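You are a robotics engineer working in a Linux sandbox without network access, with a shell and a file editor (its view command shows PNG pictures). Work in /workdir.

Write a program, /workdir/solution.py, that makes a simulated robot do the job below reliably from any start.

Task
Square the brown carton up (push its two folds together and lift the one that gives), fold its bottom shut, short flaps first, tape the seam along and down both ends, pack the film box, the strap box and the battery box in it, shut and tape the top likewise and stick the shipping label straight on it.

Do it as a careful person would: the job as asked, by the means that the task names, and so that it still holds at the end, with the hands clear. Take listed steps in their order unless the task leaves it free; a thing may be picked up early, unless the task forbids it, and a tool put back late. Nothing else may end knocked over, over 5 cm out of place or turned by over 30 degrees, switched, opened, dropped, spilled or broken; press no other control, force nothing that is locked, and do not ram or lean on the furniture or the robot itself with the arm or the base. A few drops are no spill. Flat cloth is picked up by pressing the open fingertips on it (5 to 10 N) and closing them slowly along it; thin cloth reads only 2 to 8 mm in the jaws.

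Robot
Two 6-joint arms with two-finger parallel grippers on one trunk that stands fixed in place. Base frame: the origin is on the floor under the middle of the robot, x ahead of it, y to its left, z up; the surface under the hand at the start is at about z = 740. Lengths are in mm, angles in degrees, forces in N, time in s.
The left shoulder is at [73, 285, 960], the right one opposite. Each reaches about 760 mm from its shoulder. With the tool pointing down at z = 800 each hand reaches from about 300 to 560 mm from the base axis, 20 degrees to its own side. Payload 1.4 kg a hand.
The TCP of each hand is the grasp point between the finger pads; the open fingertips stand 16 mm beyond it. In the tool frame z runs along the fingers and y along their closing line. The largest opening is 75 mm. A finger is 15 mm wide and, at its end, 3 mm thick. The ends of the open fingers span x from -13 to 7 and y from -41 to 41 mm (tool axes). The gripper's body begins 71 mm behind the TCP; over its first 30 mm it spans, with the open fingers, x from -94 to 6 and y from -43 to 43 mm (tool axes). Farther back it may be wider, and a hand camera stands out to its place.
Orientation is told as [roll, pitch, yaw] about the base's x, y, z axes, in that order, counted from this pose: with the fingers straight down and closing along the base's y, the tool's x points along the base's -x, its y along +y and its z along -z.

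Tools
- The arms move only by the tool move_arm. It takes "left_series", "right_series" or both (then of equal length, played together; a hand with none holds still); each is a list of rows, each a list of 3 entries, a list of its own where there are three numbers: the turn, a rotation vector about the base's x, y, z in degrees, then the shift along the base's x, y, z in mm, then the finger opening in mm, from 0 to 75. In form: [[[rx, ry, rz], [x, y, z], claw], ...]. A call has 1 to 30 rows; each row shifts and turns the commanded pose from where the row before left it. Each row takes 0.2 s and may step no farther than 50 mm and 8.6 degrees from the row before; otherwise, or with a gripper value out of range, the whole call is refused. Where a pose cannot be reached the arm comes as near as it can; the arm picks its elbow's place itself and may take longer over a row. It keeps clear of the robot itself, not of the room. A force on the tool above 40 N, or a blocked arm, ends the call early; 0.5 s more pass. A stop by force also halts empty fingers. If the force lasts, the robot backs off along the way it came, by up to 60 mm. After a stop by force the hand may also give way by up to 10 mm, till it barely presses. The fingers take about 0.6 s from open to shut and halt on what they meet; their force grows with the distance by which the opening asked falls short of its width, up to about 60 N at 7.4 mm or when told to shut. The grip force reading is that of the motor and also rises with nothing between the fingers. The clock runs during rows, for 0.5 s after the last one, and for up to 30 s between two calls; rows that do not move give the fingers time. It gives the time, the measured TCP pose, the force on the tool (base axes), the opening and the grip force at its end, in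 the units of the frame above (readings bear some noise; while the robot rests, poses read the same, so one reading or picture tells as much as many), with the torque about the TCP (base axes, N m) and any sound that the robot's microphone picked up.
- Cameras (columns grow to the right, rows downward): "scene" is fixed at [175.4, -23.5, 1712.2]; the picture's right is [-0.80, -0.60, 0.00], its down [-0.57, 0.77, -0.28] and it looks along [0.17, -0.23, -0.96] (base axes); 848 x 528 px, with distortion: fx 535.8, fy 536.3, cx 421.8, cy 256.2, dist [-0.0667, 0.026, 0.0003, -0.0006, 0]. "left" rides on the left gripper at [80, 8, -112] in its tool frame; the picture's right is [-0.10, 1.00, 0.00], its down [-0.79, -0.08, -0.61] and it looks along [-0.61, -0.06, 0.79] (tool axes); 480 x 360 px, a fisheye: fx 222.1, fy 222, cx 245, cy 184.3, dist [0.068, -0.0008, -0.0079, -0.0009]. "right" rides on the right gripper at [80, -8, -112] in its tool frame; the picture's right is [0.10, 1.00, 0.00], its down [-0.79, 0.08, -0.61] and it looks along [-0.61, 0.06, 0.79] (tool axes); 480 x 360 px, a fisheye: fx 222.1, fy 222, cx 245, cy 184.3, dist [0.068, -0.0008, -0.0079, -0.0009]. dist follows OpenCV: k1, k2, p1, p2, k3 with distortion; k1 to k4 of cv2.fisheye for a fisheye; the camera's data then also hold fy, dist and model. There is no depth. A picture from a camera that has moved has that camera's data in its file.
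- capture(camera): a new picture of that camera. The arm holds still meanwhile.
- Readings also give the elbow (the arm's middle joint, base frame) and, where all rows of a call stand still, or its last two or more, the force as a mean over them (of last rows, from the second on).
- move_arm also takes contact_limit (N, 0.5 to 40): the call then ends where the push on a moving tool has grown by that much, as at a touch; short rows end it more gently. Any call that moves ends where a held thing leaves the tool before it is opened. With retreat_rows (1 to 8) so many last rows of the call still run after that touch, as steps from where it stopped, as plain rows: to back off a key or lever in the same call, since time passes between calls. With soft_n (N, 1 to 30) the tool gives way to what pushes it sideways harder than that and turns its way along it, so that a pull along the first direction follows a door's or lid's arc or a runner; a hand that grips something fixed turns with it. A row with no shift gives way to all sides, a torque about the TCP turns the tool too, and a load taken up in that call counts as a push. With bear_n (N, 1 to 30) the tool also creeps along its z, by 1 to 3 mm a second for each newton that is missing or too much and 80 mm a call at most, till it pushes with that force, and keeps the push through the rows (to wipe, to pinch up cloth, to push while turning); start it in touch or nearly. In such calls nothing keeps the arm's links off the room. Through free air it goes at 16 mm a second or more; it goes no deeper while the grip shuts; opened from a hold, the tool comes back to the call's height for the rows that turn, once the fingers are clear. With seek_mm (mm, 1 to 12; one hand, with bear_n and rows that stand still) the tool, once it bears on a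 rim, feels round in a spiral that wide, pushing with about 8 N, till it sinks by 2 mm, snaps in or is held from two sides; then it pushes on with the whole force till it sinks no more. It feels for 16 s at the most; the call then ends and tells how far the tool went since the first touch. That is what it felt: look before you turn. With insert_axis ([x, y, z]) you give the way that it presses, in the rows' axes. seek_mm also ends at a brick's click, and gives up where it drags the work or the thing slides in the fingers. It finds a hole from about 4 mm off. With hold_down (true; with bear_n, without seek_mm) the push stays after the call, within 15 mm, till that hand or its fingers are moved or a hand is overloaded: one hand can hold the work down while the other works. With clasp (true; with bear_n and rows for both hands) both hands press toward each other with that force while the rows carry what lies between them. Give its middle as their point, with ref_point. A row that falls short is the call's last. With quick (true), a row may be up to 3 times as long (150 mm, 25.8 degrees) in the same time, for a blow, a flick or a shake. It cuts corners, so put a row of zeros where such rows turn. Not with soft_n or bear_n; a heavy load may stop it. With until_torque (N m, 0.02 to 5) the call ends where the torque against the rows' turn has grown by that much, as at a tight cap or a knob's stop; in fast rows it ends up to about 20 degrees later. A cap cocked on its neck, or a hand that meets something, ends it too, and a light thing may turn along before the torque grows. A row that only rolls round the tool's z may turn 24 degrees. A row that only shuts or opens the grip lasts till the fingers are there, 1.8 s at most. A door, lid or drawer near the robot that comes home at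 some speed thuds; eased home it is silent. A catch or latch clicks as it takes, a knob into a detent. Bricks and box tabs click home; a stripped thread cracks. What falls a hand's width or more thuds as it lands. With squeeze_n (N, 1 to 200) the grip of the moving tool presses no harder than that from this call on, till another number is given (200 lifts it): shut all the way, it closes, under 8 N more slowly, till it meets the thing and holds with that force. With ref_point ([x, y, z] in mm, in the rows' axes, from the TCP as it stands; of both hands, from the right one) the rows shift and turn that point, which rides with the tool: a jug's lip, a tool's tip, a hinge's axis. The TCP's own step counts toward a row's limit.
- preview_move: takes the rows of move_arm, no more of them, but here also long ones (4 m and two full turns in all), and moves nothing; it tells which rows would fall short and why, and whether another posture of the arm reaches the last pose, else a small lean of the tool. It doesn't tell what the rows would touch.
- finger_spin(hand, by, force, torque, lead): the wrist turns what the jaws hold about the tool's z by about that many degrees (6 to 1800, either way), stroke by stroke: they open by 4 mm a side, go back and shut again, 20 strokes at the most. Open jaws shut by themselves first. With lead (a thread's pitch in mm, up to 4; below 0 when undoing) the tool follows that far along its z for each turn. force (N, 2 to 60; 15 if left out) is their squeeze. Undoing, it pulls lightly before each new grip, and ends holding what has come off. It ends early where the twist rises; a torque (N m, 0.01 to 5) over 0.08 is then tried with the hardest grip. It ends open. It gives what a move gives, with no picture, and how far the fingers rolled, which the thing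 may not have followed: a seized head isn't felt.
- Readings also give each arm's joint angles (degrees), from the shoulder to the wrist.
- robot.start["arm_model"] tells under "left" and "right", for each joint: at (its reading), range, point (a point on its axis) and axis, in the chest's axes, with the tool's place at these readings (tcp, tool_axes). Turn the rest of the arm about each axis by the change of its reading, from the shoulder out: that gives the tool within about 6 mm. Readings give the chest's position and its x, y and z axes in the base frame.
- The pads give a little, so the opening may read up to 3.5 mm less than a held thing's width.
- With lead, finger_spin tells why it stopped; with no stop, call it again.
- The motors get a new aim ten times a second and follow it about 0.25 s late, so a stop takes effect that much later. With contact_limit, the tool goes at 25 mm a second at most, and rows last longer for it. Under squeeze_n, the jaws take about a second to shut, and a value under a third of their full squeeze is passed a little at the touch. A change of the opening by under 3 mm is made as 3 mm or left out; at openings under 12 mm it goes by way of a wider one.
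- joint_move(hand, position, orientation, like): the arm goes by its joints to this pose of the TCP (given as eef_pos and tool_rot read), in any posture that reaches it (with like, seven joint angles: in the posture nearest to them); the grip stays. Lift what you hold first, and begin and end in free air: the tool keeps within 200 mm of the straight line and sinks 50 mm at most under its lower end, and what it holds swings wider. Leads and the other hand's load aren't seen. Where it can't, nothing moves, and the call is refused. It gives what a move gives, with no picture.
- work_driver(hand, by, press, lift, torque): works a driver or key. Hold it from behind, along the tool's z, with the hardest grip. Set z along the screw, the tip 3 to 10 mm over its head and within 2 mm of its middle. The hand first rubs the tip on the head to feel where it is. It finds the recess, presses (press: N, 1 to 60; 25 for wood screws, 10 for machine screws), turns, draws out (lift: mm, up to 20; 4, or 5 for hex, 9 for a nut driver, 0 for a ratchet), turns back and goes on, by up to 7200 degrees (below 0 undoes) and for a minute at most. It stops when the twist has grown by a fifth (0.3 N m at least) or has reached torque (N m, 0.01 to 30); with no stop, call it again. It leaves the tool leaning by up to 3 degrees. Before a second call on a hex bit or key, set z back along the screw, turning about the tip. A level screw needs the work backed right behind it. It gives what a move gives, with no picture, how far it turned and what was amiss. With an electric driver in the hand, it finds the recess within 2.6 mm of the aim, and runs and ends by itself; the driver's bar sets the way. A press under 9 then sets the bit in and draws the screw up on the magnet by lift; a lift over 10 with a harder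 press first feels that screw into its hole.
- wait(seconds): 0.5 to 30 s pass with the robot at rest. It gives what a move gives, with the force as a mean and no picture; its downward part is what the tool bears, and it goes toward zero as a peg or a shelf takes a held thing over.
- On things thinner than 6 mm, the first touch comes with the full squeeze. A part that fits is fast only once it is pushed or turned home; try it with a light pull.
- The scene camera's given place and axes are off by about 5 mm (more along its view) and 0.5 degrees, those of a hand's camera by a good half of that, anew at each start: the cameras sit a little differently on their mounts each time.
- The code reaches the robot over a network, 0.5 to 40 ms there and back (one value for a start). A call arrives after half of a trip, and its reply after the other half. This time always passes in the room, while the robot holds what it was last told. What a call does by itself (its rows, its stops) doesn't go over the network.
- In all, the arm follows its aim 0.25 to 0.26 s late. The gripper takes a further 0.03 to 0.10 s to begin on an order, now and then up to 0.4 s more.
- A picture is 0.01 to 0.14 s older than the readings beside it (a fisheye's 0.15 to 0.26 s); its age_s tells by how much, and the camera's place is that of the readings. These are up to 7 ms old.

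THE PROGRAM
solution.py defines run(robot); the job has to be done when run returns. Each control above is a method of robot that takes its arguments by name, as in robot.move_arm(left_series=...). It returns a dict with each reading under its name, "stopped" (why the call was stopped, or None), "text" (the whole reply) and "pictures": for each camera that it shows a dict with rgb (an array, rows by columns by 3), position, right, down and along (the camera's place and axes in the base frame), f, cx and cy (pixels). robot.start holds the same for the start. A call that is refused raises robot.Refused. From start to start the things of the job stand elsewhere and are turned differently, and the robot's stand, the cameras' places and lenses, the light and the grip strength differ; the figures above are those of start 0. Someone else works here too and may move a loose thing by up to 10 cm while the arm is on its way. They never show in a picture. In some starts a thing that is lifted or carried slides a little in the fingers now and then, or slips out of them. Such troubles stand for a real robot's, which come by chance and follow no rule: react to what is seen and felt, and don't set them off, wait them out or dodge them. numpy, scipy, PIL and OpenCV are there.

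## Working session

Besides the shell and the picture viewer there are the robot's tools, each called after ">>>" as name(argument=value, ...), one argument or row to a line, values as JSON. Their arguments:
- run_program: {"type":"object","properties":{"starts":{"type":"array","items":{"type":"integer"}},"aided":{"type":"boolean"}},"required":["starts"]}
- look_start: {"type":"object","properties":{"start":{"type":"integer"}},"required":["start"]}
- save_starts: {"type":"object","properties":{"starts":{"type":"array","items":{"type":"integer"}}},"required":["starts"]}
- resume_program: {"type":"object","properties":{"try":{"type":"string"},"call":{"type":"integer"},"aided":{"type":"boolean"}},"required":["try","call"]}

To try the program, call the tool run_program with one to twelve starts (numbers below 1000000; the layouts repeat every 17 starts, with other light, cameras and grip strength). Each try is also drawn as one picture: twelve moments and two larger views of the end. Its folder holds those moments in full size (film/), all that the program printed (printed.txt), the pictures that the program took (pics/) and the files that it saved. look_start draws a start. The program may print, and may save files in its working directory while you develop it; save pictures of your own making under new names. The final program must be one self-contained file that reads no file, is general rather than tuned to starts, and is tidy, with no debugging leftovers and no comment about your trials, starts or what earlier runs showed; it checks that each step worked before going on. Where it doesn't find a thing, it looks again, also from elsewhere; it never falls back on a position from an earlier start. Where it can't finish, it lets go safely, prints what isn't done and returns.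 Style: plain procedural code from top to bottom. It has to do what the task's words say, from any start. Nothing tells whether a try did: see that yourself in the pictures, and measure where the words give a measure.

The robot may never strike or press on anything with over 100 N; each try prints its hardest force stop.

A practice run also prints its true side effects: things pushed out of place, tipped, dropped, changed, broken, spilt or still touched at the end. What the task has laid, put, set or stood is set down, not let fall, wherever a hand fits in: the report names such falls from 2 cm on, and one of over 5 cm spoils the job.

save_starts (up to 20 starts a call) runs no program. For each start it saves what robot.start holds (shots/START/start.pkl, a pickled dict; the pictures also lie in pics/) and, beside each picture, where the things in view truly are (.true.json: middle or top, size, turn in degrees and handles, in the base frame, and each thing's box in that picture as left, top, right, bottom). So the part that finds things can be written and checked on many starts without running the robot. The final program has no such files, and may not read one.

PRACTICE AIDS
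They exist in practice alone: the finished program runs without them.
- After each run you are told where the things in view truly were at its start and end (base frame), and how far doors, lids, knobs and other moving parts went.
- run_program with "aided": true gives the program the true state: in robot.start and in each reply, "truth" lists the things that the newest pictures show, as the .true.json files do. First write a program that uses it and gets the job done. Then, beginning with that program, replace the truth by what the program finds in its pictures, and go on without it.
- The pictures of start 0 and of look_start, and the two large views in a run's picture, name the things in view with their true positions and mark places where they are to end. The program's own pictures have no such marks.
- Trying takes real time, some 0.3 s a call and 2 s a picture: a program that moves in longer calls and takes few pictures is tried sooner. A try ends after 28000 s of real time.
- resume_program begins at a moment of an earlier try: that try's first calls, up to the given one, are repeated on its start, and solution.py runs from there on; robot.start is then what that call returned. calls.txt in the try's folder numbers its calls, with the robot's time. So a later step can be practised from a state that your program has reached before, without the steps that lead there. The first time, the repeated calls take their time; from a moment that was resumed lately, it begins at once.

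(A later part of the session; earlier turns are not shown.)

```bash
cd /workdir; sed -n 420,960p solution.py
```

```text
# The ranges of redness, blueness and lightness.
COLOURS = {'table': ((-0.25, 0.16), (-0.09, 0.12), (-1.3, 0.6)),
           'floor': ((0.33, 0.55), (-0.2, 0.1), (-1.3, 0.6)),
           'brown': ((0.44, 0.8), (-0.58, -0.2), (-1.6, 0.6)),
           'deep brown': ((0.55, 0.85), (-0.85, -0.35), (-3, -0.6)),
           'green': ((-1.2, 0.2), (-0.7, -0.13), (-1.6, 0.6)),
           'blue': ((-1.2, 0.22), (0.17, 1.2), (-1.8, 0.6)),
           'cream': ((0.27, 0.5), (-0.19, 0.02), (-0.6, 1.2)),
           'white': ((0.22, 0.48), (-0.1, 0.12), (0.1, 1.2)),
           'grey': ((0.22, 0.5), (-0.18, 0.12), (-0.9, 0.7)),
           'dark': ((0.1, 0.48), (-0.1, 0.25), (-3, -0.12)),
           'orange': ((0.66, 1.1), (-1.6, -0.58), (-1.8, 0.6)),
           'red': ((1.12, 3), (-0.5, 0.2), (-2.5, 0.3))}
BLENDS = {'card': ('brown', 'deep brown'), 'tape': ('orange', 'deep brown'),
          'taped card': ('brown', 'deep brown', 'orange'), 'paper': ('white', 'cream')}


def coloured(tones, colour):
    ranges = [np.array(COLOURS[name]).T for name in BLENDS.get(colour, (colour,))]
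    return np.any([((tones > low) & (tones < high)).all(-1) for low, high in ranges], axis=0).astype(np.float32)


# ------------------------------------------------------------------ finding things
def block(x, y, z):
    return np.array([(a, b, c) for a in x for b in y for c in z], float)


def drum(x, y, radius, z):
    return np.array([(x + radius * cos(a), y + radius * sin(a), c) for a in range(0, 360, 20) for c in z])


def frame_of(place, z=0):
    """Turns coordinates of a thing at place (x, y, yaw) into those of the base."""
    return lambda *p: vec(place[0], place[1], z) + np.squeeze(np.array(p, float)) @ Rz(place[2]).T


def plan_view(pic, centre, half, step):
    """The picture as it lies on the level plane through centre, with x down the rows."""
    grid = np.arange(-(half // step), half // step + 1) * step
    P = centre + np.dstack([*np.meshgrid(grid, grid, indexing='ij'), np.zeros((len(grid),) * 2)])
    return dict(tones=sample(pic['tones'], project(pic, P)), points=P, eye=pic['position'], step=step)


def paint(view, shape, place):
    """Which of a shape's layers each pixel of the view would show, 0 for none."""
    eye, corner = view['eye'], view['points'][0, 0]
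    image = np.zeros(view['tones'].shape[:2], np.uint8)
    for number, (colour, solids) in enumerate(shape, 1):
        for solid in solids:
            rays = frame_of(place)(solid) - eye
            P = eye + rays * ((corner[2] - eye[2]) / np.minimum(rays[:, 2:], -5))
            outline = cv2.convexHull(((P - corner)[:, 1::-1] / view['step'] * 16).astype(np.int32))
            cv2.fillConvexPoly(image, outline, number, shift=4)
    return image


def evidence(view, shape):
    """For each layer of a shape, how far each pixel speaks for it or against it."""
    table = coloured(view['tones'], 'table')
    return [coloured(view['tones'], colour) - table for colour, solids in shape]


def extent(shape):
    """The height of a shape's middle, and its radius."""
    P = np.vstack([solid for colour, solids in shape for solid in solids])
    return (P[:, 2].min() + P[:, 2].max()) / 2, np.hypot(P[:, 0], P[:, 1]).max()


def ring(image, gap, breadth):
    near, far = [cv2.dilate(image, np.ones((2 * n + 1,) * 2)) > 0 for n in (gap, gap + breadth)]
    return far & ~near


def on_table(P):
    """An edge that was hidden may lie farther out than it seemed, as far as the table's size allows."""
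    low, high, xy = S.edges[::2], S.edges[1::2], P[..., :2]
    return ((np.minimum(low, high - TABLE_SIZE) < xy) & (xy < np.maximum(high, low + TABLE_SIZE))).all(-1)


def search(pic, shape, near, reach, turn):
    """The rough place, within reach and turn of near, that suits a shape standing free on the table."""
    z, radius = extent(shape)
    half = radius * 1.3 + 60
    view, small = [plan_view(pic, vec(*near[:2], z), h, 4) for h in (half + reach, half)]
    inside = evidence(view, shape)
    around = coloured(view['tones'], 'table') - coloured(view['tones'], shape[-1][0])
    best, rim = [], len(small['tones']) // 2
    middles = view['points'][rim:-rim, rim:-rim]
    for yaw in near[2] + np.arange(-turn, turn + 1, 6):
        image = paint(small, shape, (*near[:2], yaw))
        pairs = [(w, image == number) for number, w in enumerate(inside, 1)] + [(0.7 * around, ring(image, 1, 3))]
        score = sum(cv2.matchTemplate(w, np.float32(mask / (mask.sum() + 1)), cv2.TM_CCORR) for w, mask in pairs)
        score[~on_table(middles)] -= 9
        best.append((score.max(), *middles[np.unravel_index(score.argmax(), score.shape)][:2], yaw))
    return np.array(max(best)[1:])


def fit(pic, shape, place, steps=(8, 4, 2, 1)):
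    """The best place near the given one, and how well it suits: 1 if the shape has its colours all over,
    less where bare table shows within its outline, its colour goes on outside, or its last layer is missing."""
    z, radius = extent(shape)
    view = plan_view(pic, vec(*place[:2], z), radius * 1.5 + 70, 1 + radius // 120 * 0.5)
    weights = evidence(view, shape)

    def shown(p):
        image = paint(view, shape, p)
        return np.concatenate([w[image == number] for number, w in enumerate(weights, 1)])

    ways = [np.array(w) * (1, 1, 60 / radius) for w in np.vstack([np.eye(3), -np.eye(3)])]
    score = shown(place).sum()
    for step in steps:
        for _ in range(12):
            better, p = max(((shown(place + step * w).sum(), place + step * w) for w in ways), key=lambda t: t[0])
            if better <= score:
                break
            score, place = better, p
    within, image = shown(place), paint(view, shape, place)
    spilt, last = np.sum(weights[-1][ring(image, 0, 20)] > 0), weights[-1][image == len(shape)]
    return place, min((within.sum() - spilt) / (len(within) + 1), last.sum() / (len(last) + 1) + 0.25)


def locate(pic, shape, near, reach=110, turn=30):
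    return fit(pic, shape, search(pic, shape, near, reach, turn))


def lying_carton(angle, far=126):
    """The carton on its side, its side walls at that angle to the table."""
    low = [block((-126, far), (y,), (743,)) for y in (-113, 113)]
    high = [edge + vec(0, -154 * cos(angle), 5 + 150 * sin(angle)) for edge in low]
    return [('taped card', [np.vstack(wall) for wall in (low, high, (low[0], high[0]), (low[1], high[1]))])]


def standing_carton(hinge, far=0, near=0, short=0):
    """The carton on end, with its upper flaps folded in by so many degrees. Bottom up, it is open below."""
    long_wall, short_wall = HALF_WIDTH - vec(4, 0), HALF_LENGTH - vec(4, 0)
    solids = [block((-78, 78), (-113, 113), (TABLE, TABLE + 4))] if hinge == UPRIGHT else []
    for s, long in ((1, far), (-1, near)):
        solids.append(block(s * long_wall, (-HALF_LENGTH, HALF_LENGTH), (TABLE, hinge)))
        solids.append(block((-HALF_WIDTH, HALF_WIDTH), s * short_wall, (TABLE, hinge)))
        solids.append(np.vstack([block(s * (long_wall - r * sin(long)), (-111, 111), (hinge + r * cos(long),))
                                 for r in (0, 75)]))
        solids.append(np.vstack([block((-74, 74), s * (short_wall - r * sin(short)), (hinge + r * cos(short),))
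                                 for r in (0, 72)]))
    return [('taped card', solids)]


def box_shape(name, floor, on_edge=False):
    colour, (length, breadth, height) = BOXES[name]
    if on_edge:
        breadth, height = height, breadth
    return [(colour, [block(*np.outer((length, breadth), (-0.5, 0.5)), (floor, floor + height))])]


def gun_on_edge(side, pitch):
    """The tape gun standing on the edge where its roll (side 1) or its roller is, its head raised by pitch."""
    R = Ry(-pitch) @ Rx(-90 * side)
    head = np.vstack([drum(37, 8, 54, (-24, 24)), drum(138, -48, 15, (-24, 24))]) @ R.T
    handle = block((-150, -26), (-29, -5), (-15, 15)) @ R.T
    lift = (TABLE - head[:, 2].min()) * UP
    return [('tape', [head + lift]), ('red', [handle + lift])]


BOXES = {'film box': ('green', vec(114, 56, 38)), 'strap box': ('cream', vec(100, 50, 40)),
         'battery box': ('blue', vec(76, 48, 30))}
SHAPES = {name: {'face up': box_shape(name, TABLE), 'on its edge': box_shape(name, TABLE, True)} for name in BOXES}
SHAPES['label'] = {'face up': [('dark', [block((-34, 85), (-60, 60), (TABLE, 813))]),
                               ('white', [block((-57, 57), (-38, 38), (FEEDER,))])]}
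SHAPES['tape gun'] = {
    'face up': [('orange', [drum(37, 8, 54, (745, 793))]),
                ('red', [drum(37, 8, 35, (796,)), block((-150, -26), (-29, -5), (754, 784))])],
    'face down': [('orange', [drum(37, -8, 54, (741, 789))]), ('red', [drum(37, -8, 35, (789,))]),
                  ('grey', [np.array([(-47, -23, 787), (58, -23, 794), (138, 52, 799), (-47, 34, 787)])]),
                  ('red', [block((-150, -50), (5, 29), (746, 776))])],
    'on its roll': gun_on_edge(1, 21), 'on its nose': gun_on_edge(1, -49), 'on its roller': gun_on_edge(-1, 7)}
FLAT_CARTON = [('card', [block((-125, 125), (-258, 108), (745, 751))])]


# ------------------------------------------------------------------ calibration
# How large the errors may be: a camera's place and turn, then its arm's place, tilt and joints' zeros;
# for the landmarks, the flat carton's place and the table's four edges.
SPREAD = {'scene': [6] * 3 + [0.5] * 3, 'landmarks': [50, 50, 10] + [20] * 4}
SPREAD['left'] = SPREAD['right'] = [2.5] * 3 + [0.3] * 3 + [9, 9, 5, 0.7, 0.7, 0.1] + [1, 1, 1, 2.5, 2, 4]


def landmarks(marks):
    """Points on the edges of the flat carton and of the table, and the edges' outward normals."""
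    carton = [(x, s * (185 if abs(x) < 50 else 182), 750 - 2.5 * s, 0, s, 0)
              for x in (-110, -90, -70, -30, -10, 10, 30, 70, 90, 110) for s in (1, -1)]
    carton += [(s * 126, y, 752.5, s, 0, 0) for y in range(-175, 25, 12) for s in (1, -1)]
    carton += [(s * 124, y, 747, s, 0, 0) for y in range(50, 180, 20) for s in (1, -1)]
    carton = np.array(carton, float)
    near, far, right, left = marks[3:]
    table = [(x, y, TABLE, s, 0, 0) for x, s in ((near, -1), (far, 1)) for y in np.linspace(right + 30, left - 30, 40)]
    table += [(x, y, TABLE, 0, s, 0) for y, s in ((right, -1), (left, 1)) for x in np.linspace(near + 30, far - 30, 24)]
    both = np.vstack([np.c_[frame_of(marks)(carton[:, :3] - vec(0, 75, 0)), carton[:, 3:] @ Rz(marks[2]).T], table])
    return both[:, :3], both[:, 3:], np.arange(len(both)) < len(carton)


def edges(pic, marks, reach):
    """Looks across each landmark for its edge: which were found, where, and the way across."""
    P, normal, of_carton = landmarks(marks)
    uv = project(pic, P)
    across = (project(pic, P + np.cross(normal, UP)) - uv)[:, ::-1] * (1, -1)
    across *= np.sign(((project(pic, P + normal) - uv) * across).sum(1, keepdims=True))
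    across /= np.linalg.norm(across, axis=1, keepdims=True) + 1e-9
    steps = np.arange(-reach - 4, reach + 4.1, 0.5)
    lines = uv[:, None] + steps[:, None] * across[:, None]
    tones, rgb = sample(pic['tones'], lines), sample(pic['rgb'].astype(np.float32), lines)
    brown, table, floor = [coloured(tones, colour) for colour in ('card', 'table', 'floor')]

    def ahead(a, n):
        return np.roll(a, -n, 1)

    fits = np.where(of_carton[:, None], ahead(brown, -5) * ahead(brown, -8) * (1 - ahead(brown, 5)) * ahead(table, 8),
                    ahead(table, -5) * ahead(table, -8) * ahead(floor, 5) * ahead(floor, 8))
    signal = np.where(of_carton[:, None], rgb[..., 0], rgb[..., 1] - rgb[..., 0])
    drop = ahead(signal, -2) - ahead(signal, 2)
    best = (drop * fits)[:, 8:-8].argmax(1) + 8
    rows, around = np.arange(len(P))[:, None], best[:, None] + np.arange(-3, 4)
    weight = np.maximum(drop[rows, around] - 0.3 * drop[rows, best[:, None]], 1e-9)
    offset = (weight * steps[around]).sum(1) / weight.sum(1)
    found = (drop * fits)[rows[:, 0], best] > 10
    return found, (uv + across * offset[:, None])[found], across[found]


def calibrate(pics, marks):
    """Finds the errors of arms and cameras with which all pictures agree about the landmarks.
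    Returns the landmarks and the pixels by which they still disagree."""
    cuts = np.cumsum([len(s) for s in SPREAD.values()])[:-1]
    spread = np.concatenate(list(SPREAD.values()))

    def parts(x):
        errors = dict(zip(SPREAD, np.split(x * spread, cuts)))
        return errors, marks + errors['landmarks']

    def misses(x, seen):
        errors, now = parts(x)
        P = landmarks(now)[0]
        return np.concatenate([((project(placed(pic, errors[pic['camera']]), P[found]) - uv) * across).sum(1)
                               for pic, (found, uv, across) in zip(pics, seen)])

    x = np.zeros(len(spread))
    for reach in (40, 30, 20, 12, 8, 5, 3, 3):
        errors, now = parts(x)
        seen = [edges(placed(pic, errors[pic['camera']]), now, reach) for pic in pics]
        miss = misses(x, seen)
        slope = np.array([misses(x + d, seen) - miss for d in np.eye(len(x)) * 0.01]).T / 0.01
        step = np.zeros(len(x))
        for _ in range(8):
            weighted = slope.T * (0.5 / (1 + ((miss + slope @ step) / (0.2 * reach)) ** 2))
            step = -np.linalg.solve(weighted @ slope + np.eye(len(x)), weighted @ miss + x)
        x += step
    S.errors, now = parts(x)
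    S.arm = {h: arm_model(h, S.errors[h][6:]) for h in HANDS}
    return now, np.median(abs(miss))


def table_edges(pic):
    """Its near, far, right and left edge, as far as the picture shows the table."""
    view = plan_view(pic, vec(550, -200, TABLE), 900, 4)
    table = cv2.morphologyEx(coloured(view['tones'], 'table'), cv2.MORPH_OPEN, np.ones((5, 5)))
    P = view['points'][table > 0]
    check(len(P), 'the table is not to be seen')
    return np.r_[np.percentile(P[:, 0], (0.2, 99.8)), np.percentile(P[:, 1], (0.2, 99.8))]


# ------------------------------------------------------------------ looking round
GLANCES = {'left': [((330, -30, 910), (0, -40, -120)), ((390, 90, 980), (30, -10, -40)),
                    ((430, 170, 900), (-30, -50, 0)), ((420, 230, 920), (-50, 30, 30)),
                    ((350, -240, 950), (-40, 30, 30))],
           'right': [((480, -360, 900), (-50, -40, 110)), ((320, -190, 930), (-10, 20, 110)),
                     ((400, -450, 940), (-10, 0, 20)), ((380, -290, 920), (50, 30, -70)),
                     ((410, 20, 980), (20, -20, -60))]}


def outward(h, heading, radius, z, lean):
    """A hand at this heading and radius from its arm's base, its fingers leaning outward."""
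    return eased(h, at(vec(60, 300 * SIDE[h], z) + Rz(heading) @ vec(radius, 0, 0), rpy(0, -lean, heading)))


def parking(h, eye):
    """The heading and radius at which an arm hides least of the work from the scene camera."""
    work = np.vstack([block(range(300, 601, 50), range(-650, 301, 50), (760,)),
                      block(range(300, 551, 25), range(-425, -49, 25), (745, 950))])
    rays = (work - eye) / np.linalg.norm(work - eye, axis=1, keepdims=True)

    def hidden(way):
        P = np.vstack([links(h, ik(h, *way[:2])[0])[0][1:5], way[0]])
        balls = np.vstack([np.linspace(a, b, 6) for a, b in zip(P, P[1:])]) - eye
        return np.sum(np.linalg.norm(np.cross(rays[:, None], balls), axis=2).min(1) < 85)

    headings = SIDE[h] * vec(100, 80, 120, 60, 40, 20, 0, -20, -40)
    return min(product(headings, (260, 190)), key=lambda p: hidden(outward(h, *p, 1070, 25)))


def park(*hands):
    ways = {h: outward(h, *S.parking[h], 1070, 25) for h in hands or HANDS}
    ways = {h: way for h, way in ways.items() if np.linalg.norm(S.aim[h][0] - way[0]) > 1}
    if ways:
        travel(**ways)


def glance(h):
    move(rest=2, **{h: S.aim[h]})
    return take(h)


def views(spots):
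    """The scene camera's picture, then one from a hand over each of the spots."""
    park()
    yield take('scene')
    for h, spot in spots:
        radius = np.clip(np.hypot(*(spot[:2] - S.arm[h][0][:2])) - 250, 230, 380)
        travel(**{h: outward(h, azimuth(h, spot), radius, 1070, 18)})
        pic = glance(h)
        park(h)
        yield pic


def without(pic, name):
    """The picture with a thing blanked out, if its place is known."""
    if name not in S.things:
        return pic
    mask = np.zeros(pic['tones'].shape[:2])
    for solid in chain(*[solids for colour, solids in SHAPES[name][S.lies[name]]]):
        cv2.fillConvexPoly(mask, cv2.convexHull(project(pic, frame_of(S.things[name])(solid)).astype(np.int32)), 1)
    return dict(pic, tones=np.where(cv2.dilate(mask, np.ones((11, 11)))[..., None], np.float32(9), pic['tones']))


def spot(pic, name, lie, near, reach, turn):
    """Locates a loose thing. The label is hidden from the search for the box that has its colour."""
    return locate(without(pic, 'label') if name == 'strap box' else pic, SHAPES[name][lie], near, reach, turn)


def find(*names):
    """Looks for loose things all over the table, and notes where and how they lie.
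    A hand's camera sees them best right below it, so it looks there first."""
    def spots():
        if only_gun:
            yield 'right', (460, -560)
            yield from (('right', S.things['tape gun']), ('right', (400, -800)))
        yield from (('left', (480, 100)), ('right', (460, -560)), ('right', (480, -100)), ('left', (480, 400)))

    best, only_gun = dict.fromkeys(names, 0.38), names == ('tape gun',)
    for pic in views(spots()):
        below = [] if pic['camera'] == 'scene' else [(pic['position'] * (1, 1, 0), 280)]
        for name, area in product(names, below + [(vec(480, -400 if only_gun else -150, 0), 550)]):
            if best[name] >= 0.64:
                continue
            fits = {lie: spot(pic, name, lie, *area, 90 if name in BOXES else 180) for lie in SHAPES[name]}
            lie, (place, quality) = max(fits.items(), key=lambda f: f[1][1])
            if name in BOXES and np.hypot(*(place - S.things.get(name, place))[:2]) > 250:
                quality -= 0.2
            contradicts = best[name] > 0.38 and lie != S.lies[name]
            if on_table(place) and quality > best[name] + 0.15 * contradicts:
                best[name], S.things[name], S.lies[name] = quality, place, lie
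        if min(best.values()) >= 0.64:
            return
    for name in names:
        check(best[name] > 0.38, 'the %s is nowhere to be seen' % name)


def still_there(h, name):
    """Looks at a thing from the hand that is about to take it, or else from afar, and notes where it is now.
    It is still there if it is where it was expected, or where the last such look showed it."""
    expected, way, pic = S.things[name], S.aim[h], glance(h)
    place, quality = spot(pic, name, S.lies[name], expected, 120, 36)
    if quality > 0.35:
        S.things[name] = place
    else:
        find(name)
        travel(**{h: way})
    known, S.glanced[name] = (expected, S.glanced.get(name, expected)), S.things[name]
    return any((abs(S.things[name] - p) < (15, 15, 10)).all() for p in known)


def bare(pic):
    """The part of the carton's outline in which the picture shows bare table."""
    z, radius = extent(S.shape)
    view = plan_view(pic, vec(*S.carton[:2], z), radius * 1.5 + 70, 2)
    return coloured(view['tones'], 'table')[paint(view, S.shape, S.carton) > 0].mean()


def see_carton(shapes):
    """Finds the carton again, and tells the key of the shape that suits it best.
    If another shape suits nearly as well in another place, a second view decides. The hands' cameras see it
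    too obliquely to place it well, so the scene camera has the last word on that."""
    pics = (without(pic, 'tape gun') for pic in views([('right', S.carton), ('left', S.carton)]))
    fits, scene = [(0.45, None, None)], next(pics)
    for pic in chain([scene], pics):
        for reach, turn in ((40, 12), (220, 48)):
            if fits[0][0] < 0.74:
                fits += [(*locate(pic, shape, S.carton, reach, turn)[::-1], key) for key, shape in shapes.items()]
                fits.sort(key=lambda f: -f[0])
        if fits[0][0] > (0.7 if len(shapes) > 1 else 0.55):
            break
    quality, place, key = fits[0]
    check(key is not None, 'the carton is not to be seen as it should be')
    rivals = [f for f in fits if f[2] is not None and f[0] > quality - 0.08]
    if any(f[2] != key and np.hypot(*(f[1] - place)[:2]) > 15 for f in rivals):
        pic = next(pics, scene)
        quality, place, key = max(rivals, key=lambda f: f[0] + fit(pic, shapes[f[2]], f[1], ())[1])
    from_above, quality = fit(scene, shapes[key], place)
    S.carton, S.shape = from_above if quality > 0.25 else place, shapes[key]
    S.bare = bare(scene)
    return key


def see_standing():
    see_carton({'standing': standing_carton(S.hinge, **S.flaps)})


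def approach(**ways):
    """Brings hands close to the carton, and makes sure that it is still in its place."""
    travel(**ways)
    more = bare(without(take('scene'), 'tape gun')) - S.bare
    check(more < 0.04, 'the carton has moved')


def packed():
    return not any(name in S.things for name in BOXES)


def holds(h, low, high):
    return low < width(h) < high


def lag(h):
    """How far the fingertips are from where they are meant to be."""
    return fingertips(h) - S.aim[h][0] - 16 * S.aim[h][1][:, 2]


def survey():
    """Calibrates arms and cameras on the flat carton and the table's edges."""
    S.parking = {h: parking(h, np.array(S.robot.start['pictures']['scene']['position'])) for h in HANDS}
    S.errors = {name: np.zeros(len(spread)) for name, spread in SPREAD.items()}
    S.edges = vec(-np.inf, np.inf, -np.inf, np.inf)
    for _ in range(2):
        see_carton({0: FLAT_CARTON})
    pics, before = [take('scene')], S.carton
    S.height = 940
    for h, ways in GLANCES.items():
        for p, angles in ways:
            travel(**{h: at(p, rpy(*angles), claw=0)})
            pics.append(glance(h))
        park(h)
    S.height = 1010
    see_carton({0: FLAT_CARTON})
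    check(abs(S.carton - before).max() < 3, 'the carton has moved')
    marks, disagreement = calibrate(pics, np.r_[before, table_edges(pics[0])])
    S.carton, S.edges = marks[:3], marks[3:]
    for h in HANDS:
        S.aim[h] = (*pose(h), np.zeros(6), None)
    check(disagreement < 1, 'the cameras do not agree')


def find_things():
    find('label', 'tape gun', *BOXES)
    S.gun_home = S.things['tape gun']


# ------------------------------------------------------------------ keeping clear, and reaching far
# The low and the high corner of each thing's outline, and its height.
BOUNDS = {name: (-size[:2] / 2, size[:2] / 2, size[2]) for name, (colour, size) in BOXES.items()}
BOUNDS.update({'tape gun': ((-152, -60), (150, 62), 56), 'label': ((-57, -60), (85, 60), 75),
               'carton': ((-HALF_WIDTH, -HALF_LENGTH), (HALF_WIDTH, HALF_LENGTH), 181)})


def hand_balls(claw):
    """Balls (x, y, z, radius) that cover a hand, in its tool axes."""
    finger = (-3, 8, 6), (-15, -25, 10), (-35, -55, 18)
    fingers = [(x, s * (claw / 2 + 2), z, r) for x, z, r in finger for s in (1, -1)]
    body = [(x, y, -88, 18) for x in (-78, -44, -10) for y in (-27, 27)] + [(-44, 0, -130, 40), (-44, 0, -166, 45)]
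    return np.array(fingers + body + [(40, 0, -122, 8), (80, 0, -112, 20)])


def room(points, radii=0, handled='carton'):
    """The least distance of these balls from the things on the table, but for the one that is handled."""
    least = 200
    for name, place in dict(S.things, carton=S.carton).items():
        if name != handled:
            low, high, height = BOUNDS[name]
            local = (points - vec(*place[:2], TABLE)) @ Rz(place[2])
            beyond = local - np.clip(local, (*low, 0), (*high, height))
            least = min(least, (np.linalg.norm(beyond, axis=1) - radii).min())
    return least


def off_trunk(way):
    """By how many mm a hand keeps clear of the robot's trunk."""
    balls = hand_balls(0)
    x, y, z = (way[0] + balls[:, :3] @ way[1].T).T
    return np.max([x - balls[:, 3] - 172, abs(y) - 330, z - 1000], axis=0).min()


def leeway(h, way, handled='carton'):
    """How freely a hand takes up a waypoint: mm from things, or the like from the ends of its joints."""
    q, degrees = ik(h, *way[:2])
    balls = hand_balls(75 if way[3] is None else way[3])
    points = np.vstack([way[0] + balls[:, :3] @ way[1].T, links(h, q)[0][3]])
    return min(room(points, np.r_[balls[:, 3], 48], handled), 2 * degrees + 6, off_trunk(way))


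def room_at(name, place):
    """How far a thing would keep from the others if it lay at that place."""
    low, high, _ = BOUNDS[name]
    outline = block(np.linspace(low[0], high[0], 5), np.linspace(low[1], high[1], 3), (0,))
    return room(frame_of(place, TABLE)(outline), handled=name)


def rake(name):
    """Reaches over a box or the gun's roll, where no grip gets at it, and rakes it nearer with the shut fingertips."""
    def ways(h, roll, aside, far):
        heading = azimuth(h, middle) + aside
        out, R = Rz(heading)[:, 0], rpy(0, -4, heading) @ Rz(roll)
        behind = next(d for d in range(99) if cv2.pointPolygonTest(outline, (middle + d * out)[:2], False) < 0) + 20
        stages = (0, 40), (0, 0), (far / 2, 0), (far + 10, 0), (far, 50)
        return [eased(h, tip(middle + (behind - nearer) * out + up * UP, R, claw=0)) for nearer, up in stages]

    def merit(how):
        h, _, aside, far = how
        shift = Rz(azimuth(h, middle) + aside) @ vec(-far, 0, 0)
        free = [room_at(name, place + t * shift) for t in (0.4, 0.7, 1)] + [(middle + shift)[0] - S.edges[0] - 60]
        reach = [leeway(h, way, name) for way in ways(*how)]
        return min(*free, *reach, 12) - np.hypot(*(middle + shift - S.arm[h][0])[:2]) / 10

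    place = S.things[name]
    solid = frame_of(place)(SHAPES[name][S.lies[name]][0][1][0])
    middle, outline = vec(*solid.mean(0)[:2], solid[:, 2].max() - 15), cv2.convexHull(np.float32(solid[:, :2]))
    h, *how = max(product(HANDS, (35, -35), range(-40, 41, 10), (60, 90, 120)), key=merit)
    above, behind, *raking = ways(h, *how)
    check(leeway(h, behind, name) > -20, 'the %s is out of reach' % name)
    travel(**{h: above})
    move(speed=10, rest=1, **{h: behind})
    move(speed=12, **{h: raking})


# ------------------------------------------------------------------ squaring the carton up
def backstop(place, push=0, down=0, up=0, lean=26):
```

```bash
cd /workdir; sed -n 960,1330p solution.py
```

```text
def backstop(place, push=0, down=0, up=0, lean=26):
    """The shut left fingers on the table, as a stop for the fold that stays down."""
    Z, p = Rz(place[2]), frame_of(place, TABLE)(-15, 120 + up * lean / 130, 1 + up)
    return eased('left', tip(p, Z @ rpy(-lean, -15), Z @ vec(0, -push, -down), 0), place[2])


def lifter(place, angle, push=0, out=0, up=0):
    """The shut right fingers against the fold that gives, when the side walls are at that angle."""
    Z, dip, lead = Rz(place[2]), angle * 0.6, np.interp(angle, (2, 10, 60, 75), (-2, 6, 6, 1))
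    p = frame_of(place, TABLE)(-15, -109 - 150 * cos(angle) - out, 150 * sin(angle) + lead + up)
    R = Z @ rpy(np.interp(angle, (30, 75), (7, -5)), -15 - angle / 10)
    return eased('right', tip(p, R, Z @ vec(0, cos(dip), -sin(dip)) * push, 0), place[2])


def astride(place, angle, roll, up, across=0, claw=50):
    """The open right fingers astride the upper right fold."""
    R = Rz(place[2]) @ rpy(roll, -15)
    drop = claw * R[2, 1]
    y = -110 - 150 * cos(angle) + min(drop * cos(angle) / sin(angle), 10) + across
    p = frame_of(place, TABLE)(-15, y, 8 + 150 * sin(angle) - drop + up)
    return eased('right', tip(p, R, claw=claw, side=-claw / 2), place[2])


def squaring_place():
    """Where the flat carton lies clear of the other things, with both hands reaching its folds."""
    outline = np.vstack([block((-126, 126), np.linspace(-260, 110, 12), (0,)),
                         block(np.linspace(-126, 126, 9), (-260, 110), (0,))])

    def merit(place):
        W = frame_of(place, TABLE)
        ways = [('left', backstop(place)), ('right', lifter(place, 2, out=20)),
                ('right', by_flap(W(-51, 0, 156), place[2], 35))]
        free = min(room(W(outline)) - 25, *[leeway(h, way) for h, way in ways], 12)
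        return free - abs(place[1] + 150) / 40 - abs(place[2]) / 8

    x = np.clip(S.edges[0] + 270, 420, 445)
    return max((vec(x, y, yaw) for y in range(-100, -330, -10) for yaw in range(-20, 21, 5)), key=merit)


def slide_flat_carton(goal):
    """Presses the open right fingertips on the flat carton and draws it to the goal."""
    a, b = [frame_of(place, 750)(np.clip(310 - S.carton[0], 0, 40), -75, 0) for place in (S.carton, goal)]
    turn = goal[2] - S.carton[2]
    start = eased('right', tip(a, rpy(0, -8, azimuth('right', a) - turn / 2), claw=75))[1]
    drag = unit(b - a + 1e-3) * 4
    approach(right=eased('right', tip(a + 50 * UP, start, claw=75)))
    move(speed=12, rest=2, right=[tip(a, start), tip(a, start, -9 * UP)])
    move(speed=15, turn=3, rest=2, right=[tip(a, start, drag - 9 * UP), tip(b, Rz(turn) @ start, drag - 9 * UP)])
    move(speed=15, right=tip(b + 50 * UP, Rz(turn) @ start))
    S.carton = goal


def raise_fold(place):
    """Pushes the two folds together and lifts the one that gives. If the whole carton tilts instead, pushes harder.
    In a narrow gap the left fingers come down more upright."""
    lean = max((26, 18, 10), key=lambda angle: min(leeway('left', backstop(place, lean=angle)), 13))
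    approach(left=backstop(place, up=55, lean=lean), right=lifter(place, 2, out=22, up=55))
    move(speed=12, left=backstop(place, up=14, lean=lean), right=lifter(place, 2, out=20, up=14))
    move(speed=3, rest=2, left=backstop(place, lean=lean), right=lifter(place, 2, out=20))
    move(speed=6, turn=3, rest=2, left=[backstop(place, 3.5, 4, lean=lean), backstop(place, 7, 5)],
         right=[lifter(place, 2, 5), lifter(place, 2, 10)])
    check(np.linalg.norm(fingertips('left') - fingertips('right')) > 335, 'it slips from between the fingers')
    for hardest in (26, 30, 33):
        for angle, push in ((2, hardest), (10, hardest), (20, 16), (30, 12), (45, 8), (55, 7)):
            with suppress(Trouble):
                move(speed=6, turn=3, rest=1,
                     left=backstop(place, 0.7 * push, 3 + push / 5), right=lifter(place, angle, push))
        if (fingertips('right') - S.aim['right'][0]) @ Rz(place[2])[:, 1] > -15:
            move(speed=6, turn=3, rest=3, left=backstop(place, 3, 4), right=lifter(place, 75, 5))
            move(speed=12, right=[lifter(place, 55), lifter(place, 35), lifter(place, 25, out=30, up=10)])
            return
        move(speed=8, rest=1, right=[lifter(place, 25, 8), lifter(place, 2, 5)])
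    raise Trouble('the fold does not give')


def fold_over(place):
    """Folds the tube far over the other way and holds it there, so that it springs back to square."""
    W, Z = frame_of(place, TABLE), Rz(place[2])
    move(speed=20, right=[shifted('right', 70 * UP), astride(place, 25, 35, 75, -22, 72)])
    move(speed=12, rest=1, right=astride(place, 25, 35, 0, -22, 72))
    stages = (30, 35, 3, 0), (45, 35, 8, 10), (60, 32, 12, 15), (75, 30, 12, 15), (90, 30, 3, 15), (102, 28, -10, 10)
    move(speed=10, rest=1, right=[astride(place, *stage) for stage in stages])
    move(speed=15, left=[eased('left', tip(W(-30, 200, 110), Z @ rpy(-40, -15))),
                         eased('left', tip(W(-80, 330, 170), Z @ rpy(-20, -15)))])
    stages = (115, 25, -12, 5), (130, 20, -12), (135, 15, -20)
    move(speed=8, rest=1, right=[astride(place, *stage) for stage in stages])
    wait(25)
    stages = (130, 15, 5), (115, 15, 10, -5), (100, 15, 15, -10), (80, 25, 25, -25), (70, 25, 70, -45)
    move(speed=10, right=[astride(place, *stage) for stage in stages])


def square_up():
    shapes = {0: FLAT_CARTON, **{angle: lying_carton(angle) for angle in (20, 35, 50, 70, 80, 85, 90, 95, 100)}}
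    goal, S.angle = squaring_place(), see_carton(shapes)
    for _ in range(3):
        if S.angle == 0 and (abs(S.carton - goal) > (15, 12, 6)).any():
            slide_flat_carton(goal)
            S.angle = see_carton(shapes)
    if S.angle == 0:
        raise_fold(S.carton)
    elif S.angle < 80:
        approach(left=backstop(S.carton, up=55), right=astride(S.carton, 25, 35, 75, -22, 72))
        move(speed=5, rest=1, left=[backstop(S.carton), backstop(S.carton, 3, 4)])
    if S.angle < 80:
        fold_over(S.carton)
        S.angle = see_carton(shapes)
    check(S.angle >= 80, 'it does not stay open')


def by_flap(hinge, yaw, slope, bend=None, claw=None):
    """The right hand on the long flap that has this hinge; at slope 90 it comes from above."""
    Q = Rz(yaw) @ Ry(slope)
    p = hinge - Rz(yaw) @ Ry(slope if bend is None else bend) @ vec(54, 0, 0)
    return at(p, frame(Q @ Rz(20)[:, 0], y=Q @ UP), claw=claw)


def stand_up():
    """Lifts the tube by its near upper flap and stands it on its far end."""
    S.hinge, S.flaps = BOTTOM_UP, dict(far=0, near=0, short=0)
    shapes = {'lying': lying_carton(S.angle), 'standing': standing_carton(S.hinge)}
    if see_carton(shapes) == 'standing':
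        return
    find(*BOXES)
    S.work = goal = work_place()
    yaw = S.carton[2]
    hinge = frame_of(S.carton, TABLE)(-51, -75 * cos(S.angle), 6 + 150 * sin(S.angle))
    way = by_flap(hinge, yaw, 35, 0, 75)
    approach(right=at(way[0] - 60 * way[1][:, 2] + 20 * UP, way[1], claw=75))
    move(speed=15, rest=1, right=way)
    for claw, bend, up in ((40, 5, 0), (24, 15, 4), (14, 25, 6), (0, 35, 8)):
        with suppress(Trouble):
            move(rest=1, right=by_flap(hinge + up * UP, yaw, 35, bend, claw))
    grip(right=0)
    check(holds('right', 1, 10), 'the flap is not in the fingers')

    def tilted(angle, up):
        foot = vec(goal[0] - HALF_WIDTH, goal[1], TABLE + up)
        return eased('right', by_flap(foot + Ry(angle) @ vec(TABLE - BOTTOM_UP, 0, 156), 0, 80), 0)

    S.height = 1070
    move(speed=15, turn=4, rest=2, right=[by_flap(hinge + 70 * UP, yaw, 55), tilted(68, 25)])
    S.carton = goal
    move(speed=10, rest=2, right=[tilted(69, 5), tilted(78, 5), tilted(86, 4)])
    grip(right=40)
    move(right=eased('right', shifted('right', -60 * S.aim['right'][1][:, 2])))
    check(see_carton(shapes) == 'standing', 'it has fallen back')


# ------------------------------------------------------------------ folding the flaps
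def at_short_flap(h, place, inward, up, lean, claw=75, push=(0, 0)):
    """The inner of the open fingers at a short flap, the outer one outside its wall. It pushes inward and down."""
    p = frame_of(place, S.hinge - 4)(-10, SIDE[h] * (110 - inward), up)
    force, inner = -Rz(place[2]) @ vec(0, SIDE[h] * push[0], push[1]), -SIDE[h] * (claw / 2 + 2)
    ways = [eased(h, tip(p, rpy(-SIDE[h] * (lean + more), -20, place[2]), force, claw, inner), place[2])
            for more in (0, 5, 10, 15)]
    return next((way for way in ways if margin(h, way) > 4), ways[-1])


def spread_long_flaps():
    """Pushes them apart from inside, so that the short flaps pass between them.
    The right fingers are open, which keeps the carton from turning."""
    def both(out, up, push=0):
        W, yaw, force = frame_of(S.carton, S.hinge), S.carton[2], Rz(S.carton[2]) @ vec(push, 0, 0)
        ways = [tip(W(-out, 27, up), rpy(-lean, -25, yaw), -force, 0) for lean in (35, 40, 45)]
        return dict(left=max(ways, key=lambda way: min(margin('left', way), 4)),
                    right=tip(W(out, 32, up), rpy(12, -25, yaw), force, 75))

    stand_at(S.work)
    approach(**both(48, 100))
    move(speed=10, rest=4, **together(both(48, 55), both(65, 55, 1), both(92, 50, 2.5)))
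    move(speed=15, **together(both(48, 55), both(48, 100)))
    back_to_work_place()


def fold_short_flaps():
    """Folds both in at once, and squeezes them toward their walls so far that they spring back to level.
    One that a packed box stops early springs back farther and is noted. If both are stopped, they are held longer."""
    def both(*stages):
        return together(*[{h: at_short_flap(h, S.carton, *stage) for h in HANDS} for stage in stages])

    def arc(angle, lean):
        return 54 * sin(angle), 54 * cos(angle), lean, 75, (1 + angle / 30) * vec(cos(angle), sin(angle))

    see_standing()
    if S.caught:
        spread_long_flaps()
    approach(**{h: at_short_flap(h, S.carton, -30, 100, 25) for h in HANDS})
    S.caught = True
    move(speed=15, **both((-25, 55, 25)))
    move(speed=10, **both((-5, 54, 25), arc(20, 25), arc(45, 25)))
    if lag('left')[1] - lag('right')[1] > 35:
        move(speed=10, **both((-5, 54, 25), (-25, 55, 25), (-30, 100, 25)))
        raise Trouble('they catch on the long flaps')
    move(speed=10, **both(arc(70, 20), arc(95, 15), (40, -35, 12, 75, (0, 2))))
    move(speed=8, rest=2, options=dict(squeeze_n=16), **both((35, -38, 10, 50, (0, 2)), (20, -36, 8, 20, (0, 2))))
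    wait(6)
    astride_walls = lag('left')[1] - lag('right')[1] < 18 and min(map(width, HANDS)) > 10
    (least, side), (most, _) = sorted((90 + atan(36 - lag(h)[2], width(h)), h) for h in HANDS)
    if most < 140:
        wait(30)
    move(speed=15, options=dict(squeeze_n=200), **both((35, -30, 12, 60), (38, 10, 15), (20, 50, 20), (-10, 110, 25)))
    check(astride_walls and least > (100 if packed() else 138) and most > 126, 'they do not go down far enough')
    S.flaps['short'], S.springy, S.caught = 90, SIDE[side] if least < 140 else 0, False


def on_short_flap(place, up, down=0):
    """The shut right fingers on the springy short flap, out of the far flap's sweep."""
    p = frame_of(place, S.hinge - 8)(-33, S.springy * 56, up)
    return eased('right', tip(p, rpy(0, -10, place[2]), -down * UP, 0))


def at_long_flap(place, side, angle, out=0, down=0, claw=None):
    """The left hand at the left corner of the far (side 1) or near long flap, folded in by that angle."""
    Q = Rz(place[2]) @ Ry(-side * angle)
    R = Q @ frame((0, -cos(8), -sin(8)), x=(0, sin(8), -cos(8)))
    corner = frame_of(place, S.hinge)(side * 77, 0, 0) + Q @ vec(0, 100, 58)
    return at(corner - out * R[:, 2], R, push=-down * UP, claw=claw)


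def fold_long_flap(flap, side):
    """Takes a long flap by its corner and rolls it down. It springs back by less than half the way.
    The other hand holds a springy short flap down meanwhile; after a jam, it tries the other one."""
    see_standing()
    holding = flap == 'far' and S.springy
    if holding:
        approach(right=on_short_flap(S.carton, 110))
        move(speed=12, rest=1, right=[on_short_flap(S.carton, 25), on_short_flap(S.carton, 0, 2)])
    approach(left=at_long_flap(S.carton, side, S.flaps[flap], 60, claw=60))
    move(speed=15, rest=1, left=at_long_flap(S.carton, side, S.flaps[flap]))
    grip(3, left=0)
    check(holds('left', 1, 7), 'it is not in the fingers')
    for angle in (35, 55, 68, 80):
        if angle > S.flaps[flap] and np.linalg.norm(lag('left')) < 14:
            move(speed=15, turn=5, left=at_long_flap(S.carton, side, angle, down=2 + angle / 25))
            S.flaps[flap] = 0.57 * angle
    folded = np.linalg.norm(lag('left')) < 14
    if folded:
        wait(6)
    move(speed=15, turn=5, left=at_long_flap(S.carton, side, S.flaps[flap] + 4, down=1))
    grip(2, left=25)
    move(speed=20, left=at_long_flap(S.carton, side, S.flaps[flap] + 4, 60))
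    if holding:
        move(speed=15, right=on_short_flap(S.carton, 110))
    if not folded:
        S.springy = -S.springy or -1
        raise Trouble('it jams on the short flaps')


# ------------------------------------------------------------------ taping
GUN_LEAN = 15


def gun_point(along, left):
    """A point of the gun, in the axes of the hand that holds it."""
    return vec((along + 60) * cos(GUN_LEAN), -(left + 17), (along + 60) * sin(GUN_LEAN))


def at_handle(place, up=0, claw=None):
    """The right hand on the handle of the lying gun, in the grip for taping."""
    u = Rz(place[2])[:, 0]
    return at(frame_of(place, HANDLE + up)(-60, -17, 0), frame(u * sin(GUN_LEAN) - UP * cos(GUN_LEAN), x=u), claw=claw)


def over_gun(place, claw=None):
    p, R = at_handle(place, 120)[:2]
    inward = Rz(azimuth('right', p)) @ vec(-10, 0, 0)
    ways = [at(p + k * inward, R, claw=claw) for k in range(5)]
    return next((way for way in ways if margin('right', way) > 4), ways[-1])


def gun_reach(place):
    return min(margin('right', at_handle(place, up)) for up in (0, 70))


def swivelled(place):
    """The gun's place once the closing jaws have turned it about its handle as far as the wrist needs."""
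    handle = frame_of(place)(-60, -17, 0)
    places = [vec(*(handle - Rz(yaw) @ vec(-60, -17, 0))[:2], yaw) for yaw in place[2] + np.arange(16)]
    return next((p for p in places if gun_reach(p) > 1.5), max(places, key=gun_reach))


def handy(place):
    """The nearest place toward the right arm's base at which the gun is in easy reach."""
    places = [place - Rz(azimuth('right', place)) @ vec(inward, 0, 0) for inward in range(0, 140, 10)]
    return next((p for p in places if gun_reach(swivelled(p)) > 1.5 and np.hypot(*(p[:2] - (60, -300))) < 570), place)


def across_gun(place, turn, along, left, z, lean=0, claw=None):
    """The right hand across the gun, leaning along it as far as its reach asks."""
    R = Rz(place[2]) @ Ry(-lean) @ rpy(0, 0, turn)
    outward = place[2] + 180 * (cos(place[2] - azimuth('right', place)) < 0)
    return eased('right', at(frame_of(place, z)(along, left, 0), R, claw=claw), outward)


def draw_gun_by_roll():
    """Takes a gun that stands far off on its edge by its roll, and draws it toward the arm's base."""
    place, corners = S.things['tape gun'], SHAPES['tape gun'][S.lies['tape gun']][0][1][0]
    along, _, z = corners[:36].mean(0) + 38 * UP
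    turn = max((0, 180), key=lambda turn: margin('right', across_gun(place, turn, along, 0, z)))
    goal = place - Rz(azimuth('right', place)) @ vec(120, 0, 0)
    goal[0] = max(goal[0], S.edges[0] + 70)
    check(margin('right', across_gun(place, turn, along, 0, z)) > -5, 'the tape gun is out of reach')
    travel(right=across_gun(place, turn, along, 0, z + 50, claw=75))
    move(speed=15, rest=1, right=across_gun(place, turn, along, 0, z))
    grip(4, right=0)
    move(speed=10, rest=2, right=across_gun(goal, turn, along, 0, z))
    grip(3, right=75)
    move(right=across_gun(goal, turn, along, 0, z + 70))


def tip_gun_over():
    """Takes a gun that stands on its edge by its handle, and tips it until it comes to lie flat.
    If it would land near the table's edge, it is slid inward first."""
    def landing(roll):
        lying = frame_of(place, TABLE + 25)(20, -80 * np.sign(roll), 0)
        return lying, (vec(S.edges[0] + 90, S.edges[2] + 90, 0) - lying).clip(0)

    def ways(turn, lean, roll):
        side, goal = np.sign(roll), place + landing(roll)[1]
        edge = vec(0, -24 * side, 0)
        stages = ((place, roll, 0, 80), (place, roll, 0, 0), (goal, roll, 0, 0),
                  (goal, 45 * side, 30, 0), (goal, 50 * side, 50, 0))
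        return [at(frame_of(where, TABLE + up)(edge + Rx(tipped * side) @ (handle - edge)),
                   Rz(place[2]) @ Rx(rolled) @ Ry(-lean) @ rpy(0, 0, turn)) for where, rolled, tipped, up in stages]

    def merit(how):
        lying, inward = landing(how[2])
        reach = [leeway('right', way, 'tape gun') for way in ways(*how)]
        free = min(room((lying + inward)[None], 50, 'tape gun'), *reach, 15)
        return free - abs(how[1]) / 10 - abs(how[2]) / 20 - inward.sum() / 20

    place, corners = S.things['tape gun'], SHAPES['tape gun'][S.lies['tape gun']][1][1][0]
    handle = 0.3 * corners[:4].mean(0) + 0.7 * corners[4:].mean(0) - TABLE * UP
    how = max(product((0, 180), (-15, 0, 20, 40), (-45, -25, -10, 10, 25, 45)), key=merit)
    if merit(how) < -20:
        return draw_gun_by_roll()
    above, down, *tipping = ways(*how)
    travel(right=at(*above[:2], claw=75))
    move(speed=15, rest=1, right=down)
    grip(4, right=0)
    move(speed=10, turn=4, rest=2, right=tipping)
    grip(4, right=75)
    move(speed=15, right=eased('right', shifted('right', 30 * UP - 70 * S.aim['right'][1][:, 2])))


def draw_gun_nearer():
    """Draws the shut fingers across the handle of a gun that lies far off, toward the arm's base."""
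    def way(outside, z):
        p = frame_of(place, z)(-80, outside * np.copysign(1, sin(azimuth('right', place) - place[2])), 0)
        return eased('right', tip(p, rpy(0, 0, azimuth('right', p)), claw=0))

    place = S.things['tape gun']
    if leeway('right', way(60, 757), 'tape gun') < -5:
        return rake('tape gun')
    travel(right=way(60, 757))
    move(speed=8, rest=3, right=way(-70, 757))
    move(right=way(-70, 900))


def fetch_gun_back(goal):
    """Lifts a gun that has fallen, lets it swing down in loose fingers, and lays it face up near the goal."""
    def taking(turn, up=0, claw=None):
        return across_gun(S.things['tape gun'], turn, -92, 17 if face_down else -17, 763 + up, claw=claw)

    def laying(turn, more):
        stages = ((20, 1070, 55), (65, 985, 55), (20, 945, 55), (-35, 900, 45),
                  (-75, 835, 25), (-92, HANDLE, 5), (-92, 880, 5))
        return [across_gun(goal + (0, -2 * more, more), turn + 180 * face_down, along, -17, z, lean)
                for along, z, lean in stages]

    def merit(how):
```

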